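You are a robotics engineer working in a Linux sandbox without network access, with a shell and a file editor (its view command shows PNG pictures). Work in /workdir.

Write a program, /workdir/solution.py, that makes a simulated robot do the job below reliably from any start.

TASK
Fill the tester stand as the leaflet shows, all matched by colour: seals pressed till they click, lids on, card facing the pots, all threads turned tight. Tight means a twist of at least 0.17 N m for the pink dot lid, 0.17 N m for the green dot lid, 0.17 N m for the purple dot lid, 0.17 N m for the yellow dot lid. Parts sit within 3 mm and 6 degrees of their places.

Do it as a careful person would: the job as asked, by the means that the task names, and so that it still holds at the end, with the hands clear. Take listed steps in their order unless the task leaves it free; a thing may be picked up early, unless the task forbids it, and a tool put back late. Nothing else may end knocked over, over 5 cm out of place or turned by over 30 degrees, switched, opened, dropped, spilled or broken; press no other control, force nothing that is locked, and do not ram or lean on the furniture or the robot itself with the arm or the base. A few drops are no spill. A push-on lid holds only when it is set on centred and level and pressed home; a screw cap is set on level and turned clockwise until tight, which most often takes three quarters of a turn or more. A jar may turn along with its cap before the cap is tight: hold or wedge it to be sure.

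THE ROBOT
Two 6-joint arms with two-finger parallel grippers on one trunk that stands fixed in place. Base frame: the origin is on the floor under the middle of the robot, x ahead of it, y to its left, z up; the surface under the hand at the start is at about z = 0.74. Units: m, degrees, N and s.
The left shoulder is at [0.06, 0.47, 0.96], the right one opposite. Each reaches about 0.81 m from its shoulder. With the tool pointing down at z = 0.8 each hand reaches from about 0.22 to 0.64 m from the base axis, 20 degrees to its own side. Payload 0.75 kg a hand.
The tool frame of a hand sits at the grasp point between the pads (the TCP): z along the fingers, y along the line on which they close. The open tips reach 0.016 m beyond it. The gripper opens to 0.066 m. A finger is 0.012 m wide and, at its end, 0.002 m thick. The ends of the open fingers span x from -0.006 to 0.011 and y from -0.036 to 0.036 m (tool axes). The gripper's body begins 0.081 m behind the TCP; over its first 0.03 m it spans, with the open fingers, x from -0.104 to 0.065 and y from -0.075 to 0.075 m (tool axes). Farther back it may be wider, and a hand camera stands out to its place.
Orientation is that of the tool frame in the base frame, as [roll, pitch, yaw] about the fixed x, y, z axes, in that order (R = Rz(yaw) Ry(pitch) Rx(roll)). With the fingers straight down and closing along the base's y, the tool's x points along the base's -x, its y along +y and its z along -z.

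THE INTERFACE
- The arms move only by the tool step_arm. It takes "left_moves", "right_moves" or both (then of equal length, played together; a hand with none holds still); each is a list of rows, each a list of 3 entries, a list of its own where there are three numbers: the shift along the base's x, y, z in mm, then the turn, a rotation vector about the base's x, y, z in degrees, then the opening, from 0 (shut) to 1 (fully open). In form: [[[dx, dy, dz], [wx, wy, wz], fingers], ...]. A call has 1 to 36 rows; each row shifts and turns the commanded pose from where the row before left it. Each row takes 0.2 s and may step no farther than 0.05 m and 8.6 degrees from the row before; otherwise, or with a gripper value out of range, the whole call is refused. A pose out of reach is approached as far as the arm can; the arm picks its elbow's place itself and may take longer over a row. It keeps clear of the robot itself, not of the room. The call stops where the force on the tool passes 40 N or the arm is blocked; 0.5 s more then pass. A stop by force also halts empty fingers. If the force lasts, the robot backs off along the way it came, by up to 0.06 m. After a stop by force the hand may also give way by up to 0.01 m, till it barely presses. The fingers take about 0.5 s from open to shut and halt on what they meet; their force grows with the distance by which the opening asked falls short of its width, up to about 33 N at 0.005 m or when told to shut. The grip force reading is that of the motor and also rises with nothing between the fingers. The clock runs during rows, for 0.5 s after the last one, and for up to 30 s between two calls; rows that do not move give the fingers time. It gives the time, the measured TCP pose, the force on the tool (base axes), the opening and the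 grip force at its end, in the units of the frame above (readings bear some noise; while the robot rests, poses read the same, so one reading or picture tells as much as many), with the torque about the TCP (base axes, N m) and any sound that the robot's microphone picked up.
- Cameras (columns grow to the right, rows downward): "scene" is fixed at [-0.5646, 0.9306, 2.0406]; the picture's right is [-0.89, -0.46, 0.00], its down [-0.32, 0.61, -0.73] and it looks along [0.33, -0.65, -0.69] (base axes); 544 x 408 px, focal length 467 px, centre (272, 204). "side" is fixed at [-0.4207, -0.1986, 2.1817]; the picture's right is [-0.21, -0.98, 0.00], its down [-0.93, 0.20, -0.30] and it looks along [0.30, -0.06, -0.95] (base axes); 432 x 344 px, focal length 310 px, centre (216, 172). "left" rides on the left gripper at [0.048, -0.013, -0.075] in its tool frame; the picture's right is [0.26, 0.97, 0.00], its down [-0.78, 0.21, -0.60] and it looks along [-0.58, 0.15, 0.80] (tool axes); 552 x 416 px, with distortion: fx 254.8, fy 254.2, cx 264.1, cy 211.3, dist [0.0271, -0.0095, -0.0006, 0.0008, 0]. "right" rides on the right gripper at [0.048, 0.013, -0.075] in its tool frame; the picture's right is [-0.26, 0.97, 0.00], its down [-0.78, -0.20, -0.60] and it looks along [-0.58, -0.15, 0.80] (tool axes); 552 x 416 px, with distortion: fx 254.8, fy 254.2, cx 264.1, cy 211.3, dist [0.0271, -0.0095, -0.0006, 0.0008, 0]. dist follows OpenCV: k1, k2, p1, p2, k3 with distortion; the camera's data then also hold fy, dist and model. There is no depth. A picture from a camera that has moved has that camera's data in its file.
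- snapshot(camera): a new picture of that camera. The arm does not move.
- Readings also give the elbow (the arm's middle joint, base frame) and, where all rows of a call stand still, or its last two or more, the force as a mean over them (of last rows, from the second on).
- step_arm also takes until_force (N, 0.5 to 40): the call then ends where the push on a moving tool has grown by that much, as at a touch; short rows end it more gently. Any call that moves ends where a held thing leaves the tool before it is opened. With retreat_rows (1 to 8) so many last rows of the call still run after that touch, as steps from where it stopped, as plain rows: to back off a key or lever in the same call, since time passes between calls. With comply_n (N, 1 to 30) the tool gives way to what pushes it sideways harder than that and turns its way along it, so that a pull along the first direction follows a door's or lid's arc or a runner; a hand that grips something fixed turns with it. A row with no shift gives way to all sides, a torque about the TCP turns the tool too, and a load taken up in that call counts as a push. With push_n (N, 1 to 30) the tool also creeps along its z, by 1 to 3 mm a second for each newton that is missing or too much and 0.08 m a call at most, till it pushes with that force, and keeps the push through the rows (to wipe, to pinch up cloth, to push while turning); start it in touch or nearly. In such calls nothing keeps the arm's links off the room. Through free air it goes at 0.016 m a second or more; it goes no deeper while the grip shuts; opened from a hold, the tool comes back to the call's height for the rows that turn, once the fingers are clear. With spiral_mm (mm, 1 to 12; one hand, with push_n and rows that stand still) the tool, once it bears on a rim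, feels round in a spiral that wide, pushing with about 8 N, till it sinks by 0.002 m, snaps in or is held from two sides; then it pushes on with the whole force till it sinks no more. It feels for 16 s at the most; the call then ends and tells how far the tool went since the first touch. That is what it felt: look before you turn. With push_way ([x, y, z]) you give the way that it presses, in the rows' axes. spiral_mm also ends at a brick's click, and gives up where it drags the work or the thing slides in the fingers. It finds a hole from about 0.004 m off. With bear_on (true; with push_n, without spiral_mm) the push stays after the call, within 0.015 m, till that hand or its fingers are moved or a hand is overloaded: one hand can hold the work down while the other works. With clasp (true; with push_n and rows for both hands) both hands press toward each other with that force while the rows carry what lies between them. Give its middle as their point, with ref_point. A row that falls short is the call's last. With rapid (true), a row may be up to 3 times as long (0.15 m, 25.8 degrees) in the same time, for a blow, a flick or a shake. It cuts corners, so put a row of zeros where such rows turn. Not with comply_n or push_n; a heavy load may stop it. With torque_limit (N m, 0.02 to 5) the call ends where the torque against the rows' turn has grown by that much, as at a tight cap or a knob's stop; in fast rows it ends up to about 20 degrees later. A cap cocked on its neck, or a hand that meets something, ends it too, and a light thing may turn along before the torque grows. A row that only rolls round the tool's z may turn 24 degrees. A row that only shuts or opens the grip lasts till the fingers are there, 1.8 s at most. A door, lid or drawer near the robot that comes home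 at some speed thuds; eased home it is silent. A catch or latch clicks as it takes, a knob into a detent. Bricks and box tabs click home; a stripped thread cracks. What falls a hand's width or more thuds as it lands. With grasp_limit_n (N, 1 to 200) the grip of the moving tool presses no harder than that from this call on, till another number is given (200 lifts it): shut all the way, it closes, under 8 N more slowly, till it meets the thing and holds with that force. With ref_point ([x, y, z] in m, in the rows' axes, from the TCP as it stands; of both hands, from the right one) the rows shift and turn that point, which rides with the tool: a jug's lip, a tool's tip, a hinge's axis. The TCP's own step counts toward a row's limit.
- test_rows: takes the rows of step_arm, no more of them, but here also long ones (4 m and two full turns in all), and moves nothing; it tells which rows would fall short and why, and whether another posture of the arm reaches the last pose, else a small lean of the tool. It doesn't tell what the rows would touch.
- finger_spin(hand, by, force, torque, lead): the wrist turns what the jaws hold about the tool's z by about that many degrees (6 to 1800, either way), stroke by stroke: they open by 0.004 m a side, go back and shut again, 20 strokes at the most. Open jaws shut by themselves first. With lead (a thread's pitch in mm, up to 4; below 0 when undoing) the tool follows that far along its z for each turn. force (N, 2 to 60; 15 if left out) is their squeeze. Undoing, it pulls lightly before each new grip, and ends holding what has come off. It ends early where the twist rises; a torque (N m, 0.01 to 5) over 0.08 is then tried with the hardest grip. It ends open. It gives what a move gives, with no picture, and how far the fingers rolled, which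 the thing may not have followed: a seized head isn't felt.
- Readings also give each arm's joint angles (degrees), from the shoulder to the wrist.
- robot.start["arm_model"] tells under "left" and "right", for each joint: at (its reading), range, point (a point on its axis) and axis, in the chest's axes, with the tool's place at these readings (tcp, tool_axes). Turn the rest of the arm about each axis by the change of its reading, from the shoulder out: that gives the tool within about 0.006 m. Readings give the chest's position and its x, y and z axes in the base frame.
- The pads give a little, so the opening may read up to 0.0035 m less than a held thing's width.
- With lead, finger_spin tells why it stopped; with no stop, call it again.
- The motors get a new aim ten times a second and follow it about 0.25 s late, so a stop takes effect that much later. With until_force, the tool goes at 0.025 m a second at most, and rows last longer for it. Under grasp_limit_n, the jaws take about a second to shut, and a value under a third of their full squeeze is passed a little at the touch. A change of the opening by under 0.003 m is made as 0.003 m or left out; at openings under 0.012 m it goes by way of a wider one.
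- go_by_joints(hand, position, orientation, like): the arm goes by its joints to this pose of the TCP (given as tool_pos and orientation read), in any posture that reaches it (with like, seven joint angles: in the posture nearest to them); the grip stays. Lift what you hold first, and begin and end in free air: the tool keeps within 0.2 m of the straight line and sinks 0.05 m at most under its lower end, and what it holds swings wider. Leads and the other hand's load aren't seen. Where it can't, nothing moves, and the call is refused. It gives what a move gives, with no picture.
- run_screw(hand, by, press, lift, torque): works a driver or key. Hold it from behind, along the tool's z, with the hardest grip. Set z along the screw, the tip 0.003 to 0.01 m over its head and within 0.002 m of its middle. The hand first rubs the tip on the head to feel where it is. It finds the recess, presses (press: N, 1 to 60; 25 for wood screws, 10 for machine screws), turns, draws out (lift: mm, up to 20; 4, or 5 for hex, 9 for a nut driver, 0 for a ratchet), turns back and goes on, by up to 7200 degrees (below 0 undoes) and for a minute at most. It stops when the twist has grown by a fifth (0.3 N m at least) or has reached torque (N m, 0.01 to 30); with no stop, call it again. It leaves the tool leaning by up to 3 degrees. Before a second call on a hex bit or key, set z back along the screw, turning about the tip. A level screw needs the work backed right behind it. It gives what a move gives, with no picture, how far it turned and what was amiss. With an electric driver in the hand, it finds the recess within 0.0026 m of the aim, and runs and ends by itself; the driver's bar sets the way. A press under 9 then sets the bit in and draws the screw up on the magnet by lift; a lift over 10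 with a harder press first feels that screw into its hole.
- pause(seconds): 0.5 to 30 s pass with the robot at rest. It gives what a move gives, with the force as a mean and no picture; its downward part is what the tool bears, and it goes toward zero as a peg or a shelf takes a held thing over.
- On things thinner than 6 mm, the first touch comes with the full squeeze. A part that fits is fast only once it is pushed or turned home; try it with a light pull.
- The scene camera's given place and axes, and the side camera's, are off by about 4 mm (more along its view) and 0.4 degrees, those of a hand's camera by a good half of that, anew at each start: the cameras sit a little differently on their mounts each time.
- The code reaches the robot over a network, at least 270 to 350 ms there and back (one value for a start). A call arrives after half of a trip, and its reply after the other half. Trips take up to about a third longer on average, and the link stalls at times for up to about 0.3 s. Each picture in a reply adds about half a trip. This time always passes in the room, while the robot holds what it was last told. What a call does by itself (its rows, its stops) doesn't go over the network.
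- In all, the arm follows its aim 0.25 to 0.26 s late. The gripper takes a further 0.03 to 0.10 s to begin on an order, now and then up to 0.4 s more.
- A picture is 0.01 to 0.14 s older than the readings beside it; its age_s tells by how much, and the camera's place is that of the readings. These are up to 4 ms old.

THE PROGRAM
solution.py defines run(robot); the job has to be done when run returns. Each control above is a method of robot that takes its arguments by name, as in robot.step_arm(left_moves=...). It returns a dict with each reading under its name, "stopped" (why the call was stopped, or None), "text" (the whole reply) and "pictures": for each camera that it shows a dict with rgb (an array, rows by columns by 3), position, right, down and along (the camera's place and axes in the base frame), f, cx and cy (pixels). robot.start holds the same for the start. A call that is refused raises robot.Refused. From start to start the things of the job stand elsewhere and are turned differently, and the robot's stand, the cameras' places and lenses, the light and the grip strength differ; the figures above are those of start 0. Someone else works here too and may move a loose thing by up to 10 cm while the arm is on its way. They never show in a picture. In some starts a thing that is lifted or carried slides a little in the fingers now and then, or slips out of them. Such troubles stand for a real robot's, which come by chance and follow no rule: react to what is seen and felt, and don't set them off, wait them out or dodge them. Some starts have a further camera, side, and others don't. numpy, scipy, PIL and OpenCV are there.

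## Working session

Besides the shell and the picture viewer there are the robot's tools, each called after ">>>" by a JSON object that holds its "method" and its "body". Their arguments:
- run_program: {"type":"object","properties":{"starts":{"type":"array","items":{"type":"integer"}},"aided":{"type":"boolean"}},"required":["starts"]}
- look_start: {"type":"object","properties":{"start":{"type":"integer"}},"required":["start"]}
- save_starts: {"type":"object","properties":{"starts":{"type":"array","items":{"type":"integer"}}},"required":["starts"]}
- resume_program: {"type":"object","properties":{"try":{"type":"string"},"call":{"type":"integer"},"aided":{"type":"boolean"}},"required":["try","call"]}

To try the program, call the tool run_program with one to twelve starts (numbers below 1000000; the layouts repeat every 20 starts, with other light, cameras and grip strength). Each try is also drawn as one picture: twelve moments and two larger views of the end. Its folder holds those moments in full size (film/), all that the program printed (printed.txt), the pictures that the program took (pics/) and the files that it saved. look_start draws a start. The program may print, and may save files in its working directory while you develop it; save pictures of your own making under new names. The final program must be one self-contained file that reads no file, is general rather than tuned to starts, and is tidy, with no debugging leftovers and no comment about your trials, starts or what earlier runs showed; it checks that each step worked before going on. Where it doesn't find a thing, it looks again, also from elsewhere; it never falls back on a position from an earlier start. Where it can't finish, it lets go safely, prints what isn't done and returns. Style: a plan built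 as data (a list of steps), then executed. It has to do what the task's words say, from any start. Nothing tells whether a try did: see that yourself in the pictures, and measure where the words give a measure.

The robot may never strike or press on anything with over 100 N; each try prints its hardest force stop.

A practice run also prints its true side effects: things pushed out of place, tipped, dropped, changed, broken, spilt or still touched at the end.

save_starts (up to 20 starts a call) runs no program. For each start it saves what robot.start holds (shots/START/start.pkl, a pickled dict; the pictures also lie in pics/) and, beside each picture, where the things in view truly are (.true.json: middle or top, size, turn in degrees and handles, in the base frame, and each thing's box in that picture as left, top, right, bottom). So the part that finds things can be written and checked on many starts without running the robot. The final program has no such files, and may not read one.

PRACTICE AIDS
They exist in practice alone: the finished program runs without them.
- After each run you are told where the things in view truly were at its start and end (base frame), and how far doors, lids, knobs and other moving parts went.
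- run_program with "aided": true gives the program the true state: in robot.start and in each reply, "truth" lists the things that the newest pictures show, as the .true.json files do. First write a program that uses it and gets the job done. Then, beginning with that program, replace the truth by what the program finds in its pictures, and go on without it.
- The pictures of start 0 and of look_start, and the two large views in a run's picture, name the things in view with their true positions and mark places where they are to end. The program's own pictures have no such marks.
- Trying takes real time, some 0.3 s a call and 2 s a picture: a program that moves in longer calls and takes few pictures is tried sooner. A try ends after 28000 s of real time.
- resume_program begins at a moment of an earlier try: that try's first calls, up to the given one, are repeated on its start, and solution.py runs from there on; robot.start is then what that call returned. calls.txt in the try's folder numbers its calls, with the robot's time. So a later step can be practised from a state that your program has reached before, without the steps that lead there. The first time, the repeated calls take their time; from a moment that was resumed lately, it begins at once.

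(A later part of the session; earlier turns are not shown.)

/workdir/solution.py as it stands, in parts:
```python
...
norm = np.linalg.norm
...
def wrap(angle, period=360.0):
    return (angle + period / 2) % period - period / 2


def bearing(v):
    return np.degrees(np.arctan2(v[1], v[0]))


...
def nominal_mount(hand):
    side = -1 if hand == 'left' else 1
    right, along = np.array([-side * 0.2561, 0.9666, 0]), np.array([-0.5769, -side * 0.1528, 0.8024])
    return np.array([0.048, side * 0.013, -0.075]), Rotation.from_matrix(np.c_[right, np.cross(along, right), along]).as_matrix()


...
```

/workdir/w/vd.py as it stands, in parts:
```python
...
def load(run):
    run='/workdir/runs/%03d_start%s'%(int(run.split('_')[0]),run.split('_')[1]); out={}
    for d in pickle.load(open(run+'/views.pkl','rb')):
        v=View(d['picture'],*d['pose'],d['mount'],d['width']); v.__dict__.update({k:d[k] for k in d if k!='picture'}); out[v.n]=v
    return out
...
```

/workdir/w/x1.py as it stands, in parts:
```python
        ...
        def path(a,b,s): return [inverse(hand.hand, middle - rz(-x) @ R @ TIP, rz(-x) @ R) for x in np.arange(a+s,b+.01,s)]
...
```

```bash
cd /workdir/w && cp ../solution.py final_041.py && ls ../runs/041_start300 ../runs/041_start300/film | head -40; python - <<'EOF'
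import numpy as np
# stand(x,y,yaw), pots xy+yaw, card xy yaw, lid yaws
D={
300:((.292,.029,-88),[(.281,.139,8),(.284,.065,-29),(.286,-.008,-25),(.289,-.081,-29)],(.339,.032,-88),[48,-69,-88,-70]),
301:((.287,.0,-85),[(.271,.11,49),(.277,.036,63),(.282,-.037,82),(.287,-.111,-19)],(.333,.005,-85),[33,30,36,12]),
302:((.295,.037,-89),[(.286,.148,-18),(.287,.074,-16),(.287,0,-12),(.289,-.073,-43)],(.341,.039,-89),[35,-11,-82,-84]),
303:((.292,.023,-89),[(.282,.133,34),(.283,.059,18),(.284,-.013,-6),(.286,-.087,-35)],(.337,.025,-89),[87,-24,-79,-61]),
304:((.294,-.01,-93),[(.292,.101,171),(.289,.027,10),(.284,-.046,-11),(.281,-.12,-52)],(.34,-.011,-93),[-14,-50,-71,-74]),
305:((.34,.023,-91),[(.335,.134,-7),(.333,.059,-21),(.331,-.013,17),(.329,-.087,-55)],(.387,.023,-91),[25,-63,-48,-66]),
306:((.293,-.009,-91),[(.289,.102,0),(.287,.028,13),(.284,-.046,88),(.283,-.12,39)],(.342,-.009,-91),[22,-15,41,7]),
307:((.348,-.042,-89),[(.339,.068,-14),(.339,-.005,92),(.341,-.079,-8),(.342,-.153,-10)],(.394,-.041,-89),[-23,49,-20,142]),
308:((.296,.028,-88),[(.285,.138,-11),(.288,.064,39),(.29,-.008,-37),(.292,-.083,-30)],(.342,.03,-88),[-31,4,12,-69]),
309:((.344,-.001,-89),[(.335,.11,138),(.337,.036,-43),(.336,-.037,3),(.338,-.111,-46)],(.39,.001,-89),[-8,-82,-84,-64]),
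310:((.276,.012,-90),[(.269,.123,-31),(.269,.049,-24),(.268,-.024,-50),(.268,-.097,-32)],(.322,.014,-90),[-44,-68,-6,-85]),
311:((.288,-.047,-91),[(.282,.064,-12),(.281,-.009,49),(.28,-.083,-11),(.28,-.157,-121)],(.334,-.046,-91),[-52,4,-53,-47]),
}
for k,(s,pots,c,l) in D.items():
    a=np.radians(s[2]);R=np.array([[np.cos(a),-np.sin(a)],[np.sin(a),np.cos(a)]])
    loc=lambda p:(np.array(p[:2])-s[:2])@R*1000
    e=[np.linalg.norm(loc(p)-[(i-1.5)*74,-7.4]) for i,p in enumerate(pots)]
    print(k,np.round(e,1),np.round(loc(c)-[0,47],1))
EOF
```

```text
../runs/041_start300:
calls.txt
film
film.png
pics
printed.txt
solution.py

../runs/041_start300/film:
00_0s.png
01_37s.png
02_94s.png
03_135s.png
04_190s.png
05_269s.png
06_420s.png
07_577s.png
08_717s.png
09_839s.png
10_1033s.png
11_1192s.png
300 [0.7 1.  0.3 1.3] [-1.4  0.1]
301 [1.  0.6 1.  2.3] [-1.  -0.7]
302 [0.4 0.1 1.3 1.2] [-1.2 -1. ]
303 [1.1 1.3 1.7 1.2] [-1.2 -2. ]
304 [0.5 0.6 0.9 0.5] [-1.4 -1. ]
305 [0.5 1.2 1.3 1.9] [-0.8 -0. ]
306 [1.5 0.8 1.  0.7] [-0.9  2. ]
307 [0.9 1.  0.3 0.5] [-0.2 -1. ]
308 [0.7 1.  1.2 0.5] [-0.4 -1. ]
309 [0.4 1.1 1.7 1.2] [-1.2 -1. ]
310 [0.4 0.4 1.2 2.1] [-2. -1.]
311 [0.5 0.9 0.9 1.6] [-1.8 -1. ]
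```

View /workdir/runs/041_start307/film.png

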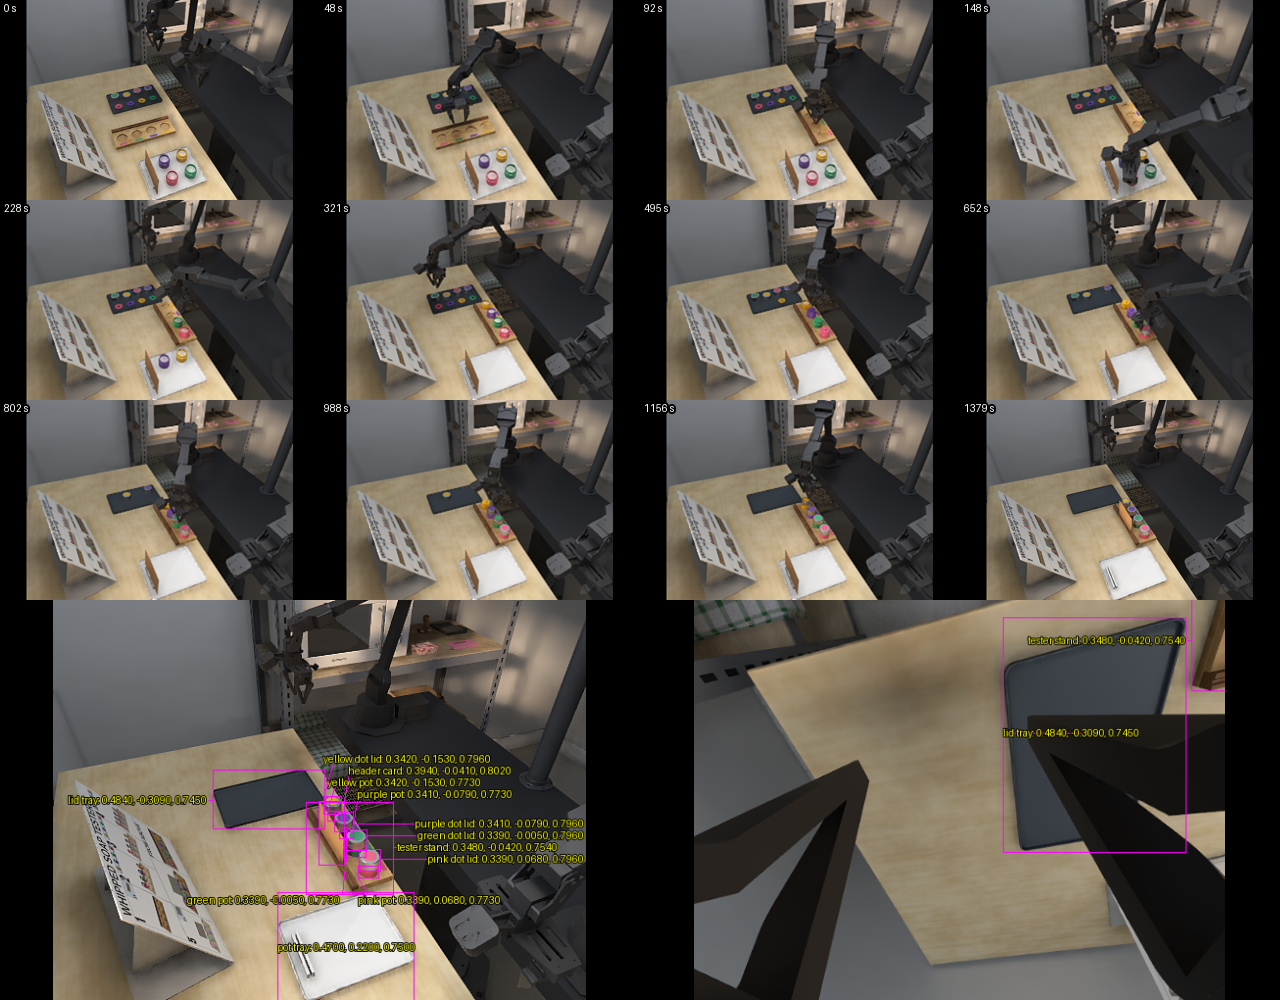

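```bash
cd /workdir/w && python - <<'EOF'
import glob,cv2,numpy as np
ims=[]
for s in range(300,312):
    f=sorted(glob.glob(f'../runs/041_start{s}/pics/*right*.png'))
    if not f: f=sorted(glob.glob(f'../runs/041_start{s}/pics/*right*.jpg'))
    im=cv2.imread(f[-1]); 
    im=im[20:290,90:480].copy()
    cv2.putText(im,str(s),(5,20),0,0.7,(0,255,255),2); ims.append(im)
cv2.imwrite('end041.png',np.vstack([np.hstack(ims[i:i+4]) for i in range(0,12,4)]))
EOF
sed -n 500,506p ../runs/041_start300/calls.txt | cut -c1-400; ls ../runs/041_start300/pics | wc -l; cat tw2.py | head -40
```

```text
500 805.4 s step_arm
501 809.0 s step_arm
502 811.6 s step_arm
503 811.9 s snapshot
504 815.2 s step_arm
505 817.2 s step_arm
506 817.5 s snapshot
250
import pickle,sys,numpy as np,re,glob
# per lid: relative turn (vs snug 513) after run-down and each twist pass
w=lambda a:int((a+180)%360-180)
for run in sys.argv[1:]:
  for d in sorted(glob.glob('/workdir/runs/%03d_start%s'%(int(run.split('_')[0]),(run.split('_')+['*'])[1]))):
    L=pickle.load(open(d+'/log.pkl','rb')); T=open(d+'/trace.txt').read().split('\n'); out=[]; r0={}
    def rel(i,col):
        for j in range(min(i,len(L)-1),0,-1):
            t={t['name']:t for t in L[j][2].get('truth',[])}
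            if col+' dot lid' in t and col+' pot' in t: return t[col+' pot']['yaw']-t[col+' dot lid']['yaw']
    col=None
    for l in T:
        m=re.match(r'\[(\d+) ',l); n=int(m.group(1)) if m else 0
        if '=====' in l:
            col=l.split()[-1] if 'screw_on' in l else None
            if col and col not in r0: r0[col]=rel(n,col); out.append(' |'+col[:2]); fresh=True
        if col and 'contact' in l and fresh: out.append('%d'%w(rel(n,col)-r0[col]-513)); fresh=False
        if col and 'twists' in l: out.append('%d%s'%(w(rel(n,col)-r0[col]-513),'T' if 'torque' in l else 'F' if 'force' in l else ''))
    print(d.split('/')[-1],*out)
```

View /workdir/w/end041.png

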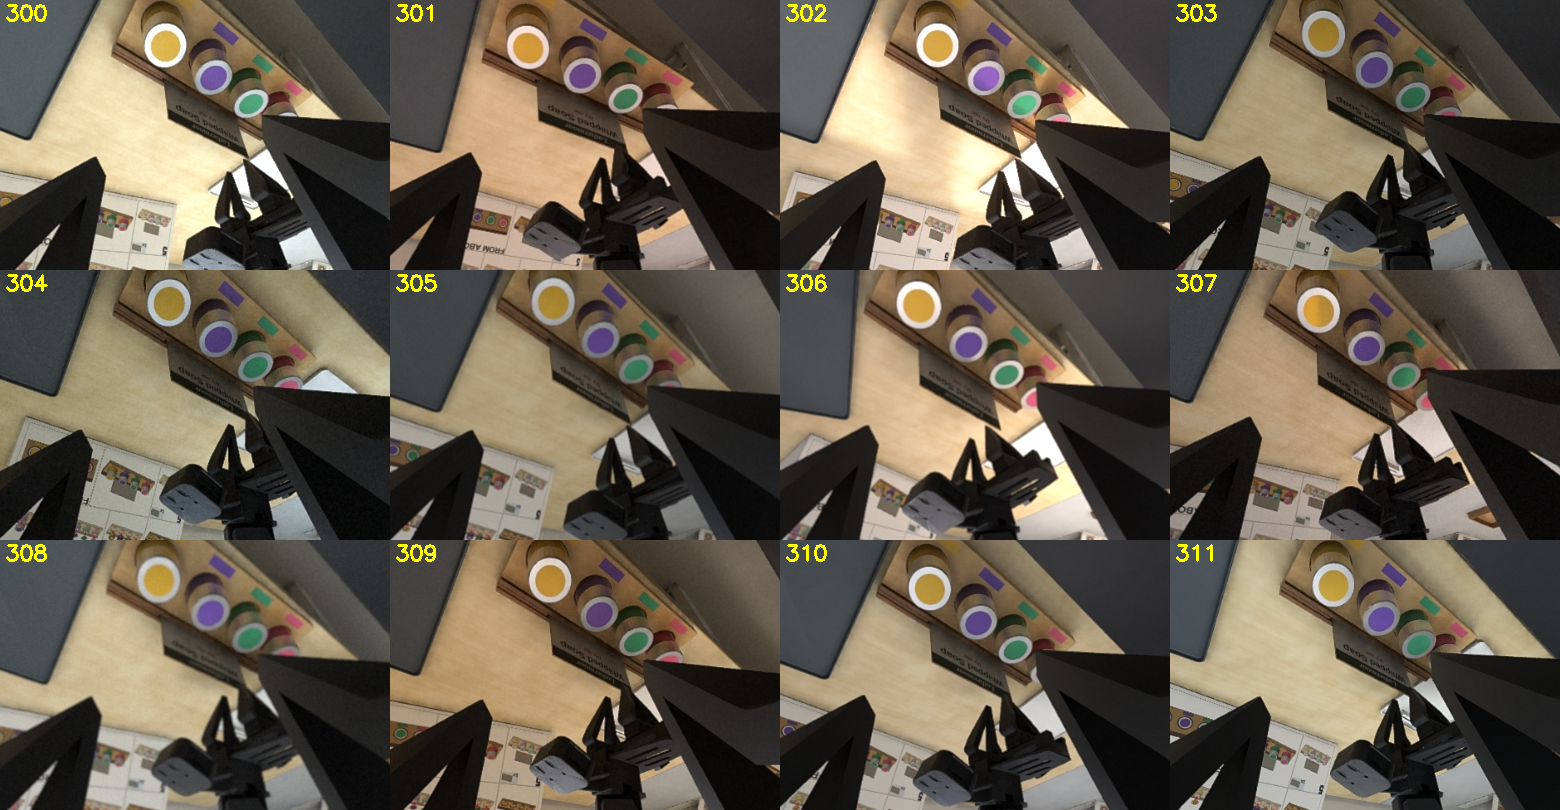

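```bash
cd /workdir/w && for s in 301 302 304 307; do echo $s; ls ../runs/041_start$s/pics | grep -v json | head -48 | tr '\n' ' '; echo; done; cat pv.py
```

```text
301
000_left.png 000_right.png 000_scene.png 000_side.png 005_left.png 007_left.png 009_left.png 012_left.png 014_left.png 017_left.png 021_right.png 023_right.png 025_right.png 028_right.png 030_right.png 034_left.png 038_left.png 040_left.png 058_left.png 062_left.png 069_left.png 075_left.png 078_left.png 080_left.png 083_left.png 090_left.png 095_left.png 102_left.png 105_left.png 112_left.png 117_left.png 120_left.png 122_left.png 129_left.png 134_left.png 136_left.png 143_left.png 148_left.png 151_left.png 158_left.png 162_left.png 165_left.png 171_left.png 176_left.png 179_left.png 181_left.png 183_left.png 190_left.png 
302
000_left.png 000_right.png 000_scene.png 000_side.png 005_left.png 007_left.png 009_left.png 012_left.png 014_left.png 017_left.png 020_right.png 023_right.png 025_right.png 028_right.png 030_right.png 033_right.png 035_right.png 039_right.png 055_right.png 059_left.png 063_left.png 078_left.png 082_left.png 084_left.png 099_left.png 103_left.png 110_left.png 115_left.png 118_left.png 125_left.png 130_left.png 137_left.png 144_left.png 148_left.png 152_left.png 154_left.png 156_left.png 163_left.png 167_left.png 170_left.png 176_left.png 181_left.png 184_left.png 191_left.png 195_left.png 197_left.png 204_left.png 208_left.png 
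304
000_left.png 000_right.png 000_scene.png 000_side.png 005_left.png 007_left.png 009_left.png 012_left.png 015_left.png 017_left.png 021_right.png 023_right.png 026_right.png 029_right.png 031_right.png 034_right.png 038_right.png 053_right.png 057_left.png 061_left.png 068_left.png 073_left.png 077_left.png 085_left.png 090_left.png 097_left.png 102_left.png 105_left.png 112_left.png 117_left.png 124_left.png 129_left.png 132_left.png 139_left.png 144_left.png 150_left.png 155_left.png 159_left.png 161_left.png 163_left.png 170_left.png 175_right.png 178_right.png 185_right.png 189_right.png 192_right.png 195_right.png 201_right.png 
307
000_left.png 000_right.png 000_scene.png 000_side.png 005_left.png 007_left.png 010_left.png 012_left.png 015_left.png 017_left.png 019_left.png 022_left.png 026_right.png 028_right.png 030_right.png 033_right.png 036_right.png 040_right.png 042_right.png 059_right.png 063_right.png 065_right.png 080_right.png 084_right.png 086_right.png 101_right.png 105_left.png 108_left.png 115_left.png 120_left.png 124_left.png 126_left.png 128_left.png 135_left.png 140_left.png 147_left.png 154_left.png 158_left.png 162_left.png 168_left.png 173_left.png 180_left.png 184_left.png 187_left.png 194_left.png 199_left.png 205_left.png 210_left.png 
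import sys,cv2,numpy as np,glob
# pv.py cols scale run_start:n,n  (pictures from pics/)
cols,S=int(sys.argv[1]),float(sys.argv[2]); ims=[]
for a in sys.argv[3:]:
    run,ns=a.split(':'); d='/workdir/runs/%03d_start%s/pics/'%(int(run.split('_')[0]),run.split('_')[1])
    for n in ns.split(','):
        f=[f for f in glob.glob(d+'%03d_*.png'%int(n)) if 'left' in f or 'right' in f][0]
        im=cv2.resize(cv2.imread(f),None,fx=S,fy=S,interpolation=cv2.INTER_CUBIC); cv2.putText(im,run+':'+f.split('/')[-1],(4,16),0,.5,(0,255,255),2); ims.append(im)
while len(ims)%cols: ims.append(ims[0]*0)
cv2.imwrite('a.png',np.vstack([np.hstack(ims[i:i+cols]) for i in range(0,len(ims),cols)]))
```

```bash
cd /workdir/w && python pv.py 5 0.6 41_301:14,62,69,80,83 41_302:14,103,110,130,137 41_307:19,108,115,135,140
```

```text
(no output)
```

View /workdir/w/a.png

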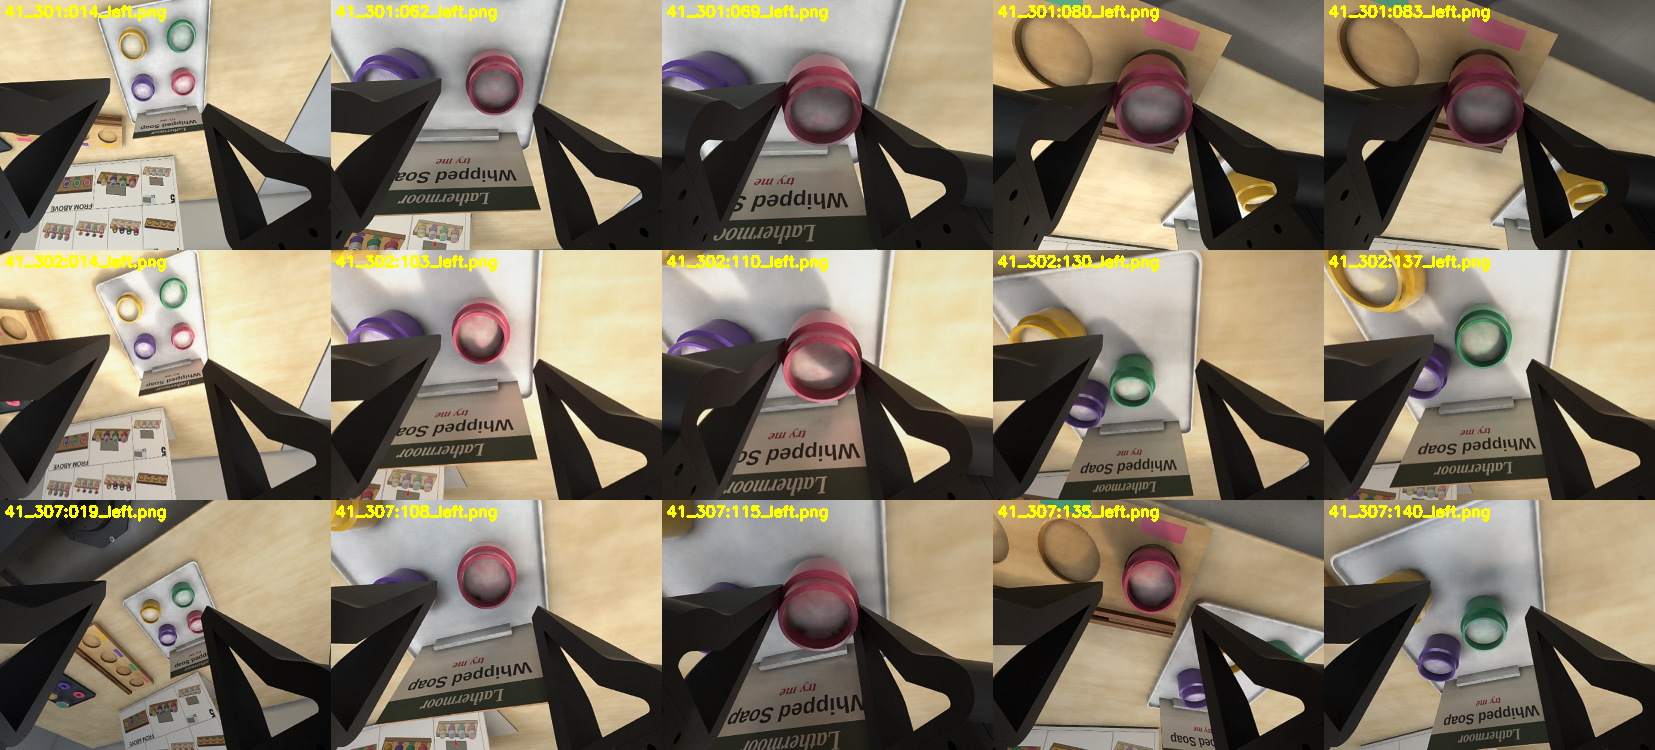

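```bash
cd /workdir/w && ls ../runs/041_start300/pics | sed -n 1,14p; cat ../runs/041_start300/pics/005_left.json 2>/dev/null | head -c 900; python - <<'EOF'
from PIL import Image
im=Image.open('/workdir/runs/041_start300/pics/005_left.png'); print(im.info)
EOF
```

```text
000_left.json
000_left.png
000_right.json
000_right.png
000_scene.json
000_scene.png
000_side.json
000_side.png
005_left.json
005_left.png
007_left.json
007_left.png
009_left.json
009_left.png
{"position": [0.3741, 0.1155, 1.0639], "right": [0.5538, 0.8323, -0.0233], "down": [0.6316, -0.4018, 0.663], "along": [0.5425, -0.3819, -0.7482], "f": 254.8, "cx": 264.1, "cy": 211.3, "fy": 254.2, "dist": [0.0271, -0.0095, -0.0006, 0.0008, 0], "model": "radial", "age_s": 0.026}{}
```

```bash
cd /workdir/w && cat > chk41.py <<'EOF'
import sys,json,glob,numpy as np,cv2
sys.path.insert(0,'/workdir'); sys.dont_write_bytecode=True
import solution as S
C=S.COLOURS
# start: seal(x,y,yaw), lid(x,y,yaw); end: well xy, seal yaw (None if hidden), lid yaw, pot yaw; pot start
D={
300:dict(s=[(.535,-.212,87),(.329,-.201,87),(.466,-.208,87),(.398,-.205,87)],l=[(.393,-.289,87),(.531,-.295,87),(.324,-.285,87),(.462,-.292,87)],p=[(.438,.367,-90),(.354,.367,-90),(.461,.28,-78),(.354,.283,-90)],w=[(.281,.139,8),(.284,.065,-29),(.286,-.008,-25),(.289,-.081,-29)],se=[-156,81,102,89],le=[48,-69,-88,-70]),
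301:dict(s=[(.538,-.196,95),(.332,-.212,95),(.469,-.201,95),(.401,-.207,95)],l=[(.407,-.29,95),(.545,-.279,95),(.339,-.296,95),(.476,-.285,95)],p=[(.438,.367,-90),(.354,.367,-90),(.438,.283,-90),(.354,.283,-90)],w=[(.271,.11,49),(.277,.036,63),(.282,-.037,82),(.287,-.111,-19)],se=[-119,None,-146,171],le=[33,30,36,12]),
302:dict(s=[(.535,-.188,90),(.328,-.188,90),(.466,-.188,90),(.397,-.188,90)],l=[(.397,-.272,90),(.535,-.272,90),(.328,-.272,90),(.466,-.272,90)],p=[(.44,.351,-87),(.356,.346,-87),(.445,.267,-87),(.361,.262,-87)],w=[(.286,.148,-18),(.287,.074,-16),(.287,0,-12),(.289,-.073,-43)],se=[176,91,105,84],le=[35,-11,-82,-84]),
303:dict(s=[(.539,-.198,87),(.332,-.187,87),(.47,-.194,87),(.393,-.165,69)],l=[(.396,-.275,87),(.534,-.282,87),(.328,-.271,87),(.465,-.278,87)],p=[(.438,.367,-90),(.354,.367,-90),(.438,.283,-90),(.354,.283,-90)],w=[(.282,.133,34),(.283,.059,18),(.284,-.013,-6),(.286,-.087,-35)],se=[-160,125,None,83],le=[87,-24,-79,-61]),
304:dict(s=[(.486,-.238,90),(.279,-.238,90),(.417,-.238,90),(.348,-.238,90)],l=[(.348,-.322,90),(.486,-.322,90),(.279,-.322,90),(.417,-.322,90)],p=[(.402,.304,64),(.304,.317,-90),(.388,.233,-90),(.296,.225,-122)],w=[(.292,.101,171),(.289,.027,10),(.284,-.046,-11),(.281,-.12,-52)],se=[-153,111,113,81],le=[-14,-50,-71,-74]),
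305:dict(s=[(.582,-.178,91),(.375,-.181,91),(.513,-.179,91),(.444,-.18,91)],l=[(.445,-.264,91),(.583,-.262,91),(.376,-.265,91),(.514,-.263,91)],p=[(.486,.349,-90),(.402,.348,-90),(.486,.265,-90),(.402,.264,-90)],w=[(.335,.134,-7),(.333,.059,-21),(.331,-.013,17),(.329,-.087,-55)],se=[-173,104,136,92],le=[25,-63,-48,-66]),
306:dict(s=[(.525,-.161,107),(.327,-.222,107),(.459,-.181,107),(.393,-.202,107)],l=[(.418,-.282,107),(.55,-.241,107),(.352,-.302,107),(.484,-.261,107)],p=[(.438,.367,-90),(.354,.367,-90),(.438,.283,-90),(.354,.283,-90)],w=[(.289,.102,0),(.287,.028,13),(.284,-.046,88),(.283,-.12,39)],se=[-177,145,-140,None],le=[22,-15,41,7]),
307:dict(s=[(.586,-.265,91),(.379,-.27,91),(.517,-.267,91),(.448,-.268,91)],l=[(.45,-.352,91),(.588,-.349,91),(.381,-.354,91),(.521,-.334,-96)],p=[(.487,.261,-90),(.403,.261,-90),(.488,.177,-90),(.404,.177,-90)],w=[(.339,.068,-14),(.339,-.005,92),(.341,-.079,-8),(.342,-.153,-10)],se=[176,-146,160,140],le=[-23,49,-20,142]),
308:dict(s=[(.535,-.188,90),(.328,-.188,90),(.466,-.188,90),(.397,-.188,90)],l=[(.397,-.272,90),(.535,-.272,90),(.328,-.272,90),(.466,-.272,90)],p=[(.438,.367,-90),(.354,.367,-90),(.425,.278,154),(.354,.283,-90)],w=[(.285,.138,-11),(.288,.064,39),(.29,-.008,-37),(.292,-.083,-30)],se=[169,None,-168,None],le=[-31,4,12,-69]),
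309:dict(s=[(.583,-.24,90),(.376,-.241,90),(.514,-.241,90),(.443,-.221,-149)],l=[(.445,-.325,90),(.583,-.324,90),(.376,-.325,90),(.514,-.325,90)],p=[(.501,.324,75),(.404,.317,-90),(.499,.243,-40),(.404,.233,-90)],w=[(.335,.11,138),(.337,.036,-43),(.336,-.037,3),(.338,-.111,-46)],se=[177,74,84,-139],le=[-8,-82,-84,-64]),
310:dict(s=[(.486,-.188,90),(.279,-.188,90),(.417,-.188,90),(.348,-.188,90)],l=[(.348,-.272,90),(.486,-.272,90),(.279,-.272,90),(.417,-.272,90)],p=[(.384,.362,-88),(.3,.359,-88),(.394,.289,165),(.303,.275,-88)],w=[(.269,.123,-31),(.269,.049,-24),(.268,-.024,-50),(.268,-.097,-32)],se=[158,78,172,94],le=[-44,-68,-6,-85]),
311:dict(s=[(.483,-.3,92),(.276,-.306,92),(.414,-.302,92),(.345,-.304,92)],l=[(.347,-.388,92),(.485,-.384,92),(.278,-.39,92),(.416,-.386,92)],p=[(.39,.246,-96),(.307,.255,-96),(.381,.163,-96),(.298,.172,-96)],w=[(.282,.064,-12),(.281,-.009,49),(.28,-.083,-11),(.28,-.157,-121)],se=[127,154,115,110],le=[-52,4,-53,-47]),
}
for st,d in D.items():
    P=[]
    for f in sorted(glob.glob(f'../runs/041_start{st}/pics/*.json')):
        h=f.split('_')[-1][:-5]
        if h not in('left','right') or '000_' in f: continue
        j=json.load(open(f)); m=S.nominal_mount(h); A=np.c_[j['right'],j['down'],j['along']]; R=A@m[1].T
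        P.append((int(f.split('/')[-1][:3]),h,np.array(j['position'])-R@m[0]+R@S.PAD,R))
    # picks: low pictures away from the stand
    ws=np.array(d['w'])[:,:2]
    picks=[i for i,(n,h,p,R) in enumerate(P) if p[2]<0.8 and i+1<len(P) and P[i+1][1]==h and np.linalg.norm(ws-p[:2],axis=1).min()>0.05 and np.linalg.norm(ws-P[i+1][2][:2],axis=1).min()<0.045 and P[i+1][2][2]>0.82 and np.linalg.norm(P[i-1][2][:2]-p[:2])<0.05]
    picks=picks[-12:]
    if len(picks)!=12: print(st,'picks',len(picks)); continue
    yaw={}
    for k,i in enumerate(picks):
        j=i+2
        while P[j+1][2][2]<P[j][2][2]+0.012: j+=1
        key='psl'[k//4]; x,y,y0=d[key][k%4]
        M=P[j][3]@P[i][3].T
        yaw[key,k%4]=y0+S.bearing(M[:,0])
    out=[]
    for c in range(4):
        a=S.wrap(d['w'][c][2]-d['le'][c]-(yaw['p',c]-yaw['l',c])-513)
        b=S.wrap(d['se'][c]-d['le'][c]-(yaw['s',c]-yaw['l',c])-513) if d['se'][c] is not None else np.nan
        out.append('%4.0f/%4.0f'%(a,b))
    print(st,' | '.join(out))
EOF
python chk41.py
```

```text
300   24/  24 |   25/  27 |   26/  26 |   25/  26
301 picks 11
302   28/  28 |   29/  29 |   24/  23 |   24/  26
303   20/  19 |   26/  25 |   27/ nan |   18/  18
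304   27/  16 |   28/  28 |   27/  30 |   22/  22
305   32/  27 |   27/  23 |   31/  31 |   25/  24
306   27/  27 |   27/  27 |   26/  26 |   30/ nan
307   24/  26 |   27/  32 |   27/  26 |   27/  29
308   27/  25 |   26/ nan |   28/  26 |   28/ nan
309   27/  29 |   25/  23 |   24/  25 |   25/  20
310   28/  19 |   17/  23 |   25/  24 |   36/  35
311   26/  25 |   29/  28 |   26/  25 |   20/  24
```

```bash
cd /workdir/w && sed -e 's/min()<0.045 and/min()<0.06 and/; s/P\[i+1\]\[2\]\[2\]>0.82/P[i+1][2][2]>0.81/; s/p\[:2\])<0.05\]/p[:2])<0.07]/; s/p\[2\]<0.8 and/p[2]<0.805 and/' chk41.py > chk41b.py && python chk41b.py; python - <<'EOF'
import sys,json,glob,numpy as np
sys.path.insert(0,'/workdir'); sys.dont_write_bytecode=True
import solution as S
for f in sorted(glob.glob('../runs/041_start301/pics/*.json'))[18:75]:
    h=f.split('_')[-1][:-5]
    j=json.load(open(f)); m=S.nominal_mount(h); A=np.c_[j['right'],j['down'],j['along']]; R=A@m[1].T
    p=np.array(j['position'])-R@m[0]+R@S.PAD
    if p[2]<0.81 and p[0]>0.31: print(f[-14:],np.round(p,3))
EOF
cmp ../solution.py ../runs/041_start300/solution.py && echo same; ls /workdir
```

```text
300   24/  24 |   25/  27 |   26/  26 |   25/  26
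301   23/  26 |   21/ nan |   25/  27 |   25/  25
302   28/  28 |   29/  29 |   24/  23 |   24/  26
303   20/  19 |   26/  25 |   27/ nan |   18/  18
304   27/  16 |   28/  28 |   27/  30 |   22/  22
305   32/  27 |   27/  23 |   31/  31 |   25/  24
306   27/  27 |   27/  27 |   26/  26 |   30/ nan
307   24/  26 |   27/  32 |   27/  26 |   27/  29
308   27/  25 |   26/ nan |   28/  26 |   28/ nan
309   27/  29 |   25/  23 |   24/  25 |   25/  20
310   28/  19 |   17/  23 |   25/  24 |   36/  35
311   26/  25 |   29/  28 |   26/  25 |   20/  24
/062_left.json [0.435 0.363 0.81 ]
/069_left.json [0.437 0.367 0.785]
/112_left.json [0.432 0.352 0.786]
/134_left.json [0.43  0.278 0.809]
/143_left.json [0.44  0.285 0.785]
/162_left.json [0.337 0.289 0.81 ]
/171_left.json [0.356 0.283 0.787]
198_right.json [ 0.528 -0.2    0.808]
205_right.json [ 0.537 -0.202  0.774]
242_right.json [ 0.332 -0.212  0.806]
249_right.json [ 0.338 -0.217  0.779]
288_right.json [ 0.469 -0.201  0.801]
294_right.json [ 0.476 -0.205  0.782]
322_right.json [ 0.4   -0.208  0.803]
328_right.json [ 0.405 -0.21   0.777]
same
pics
runs
shots
solution.py
start0
w
```

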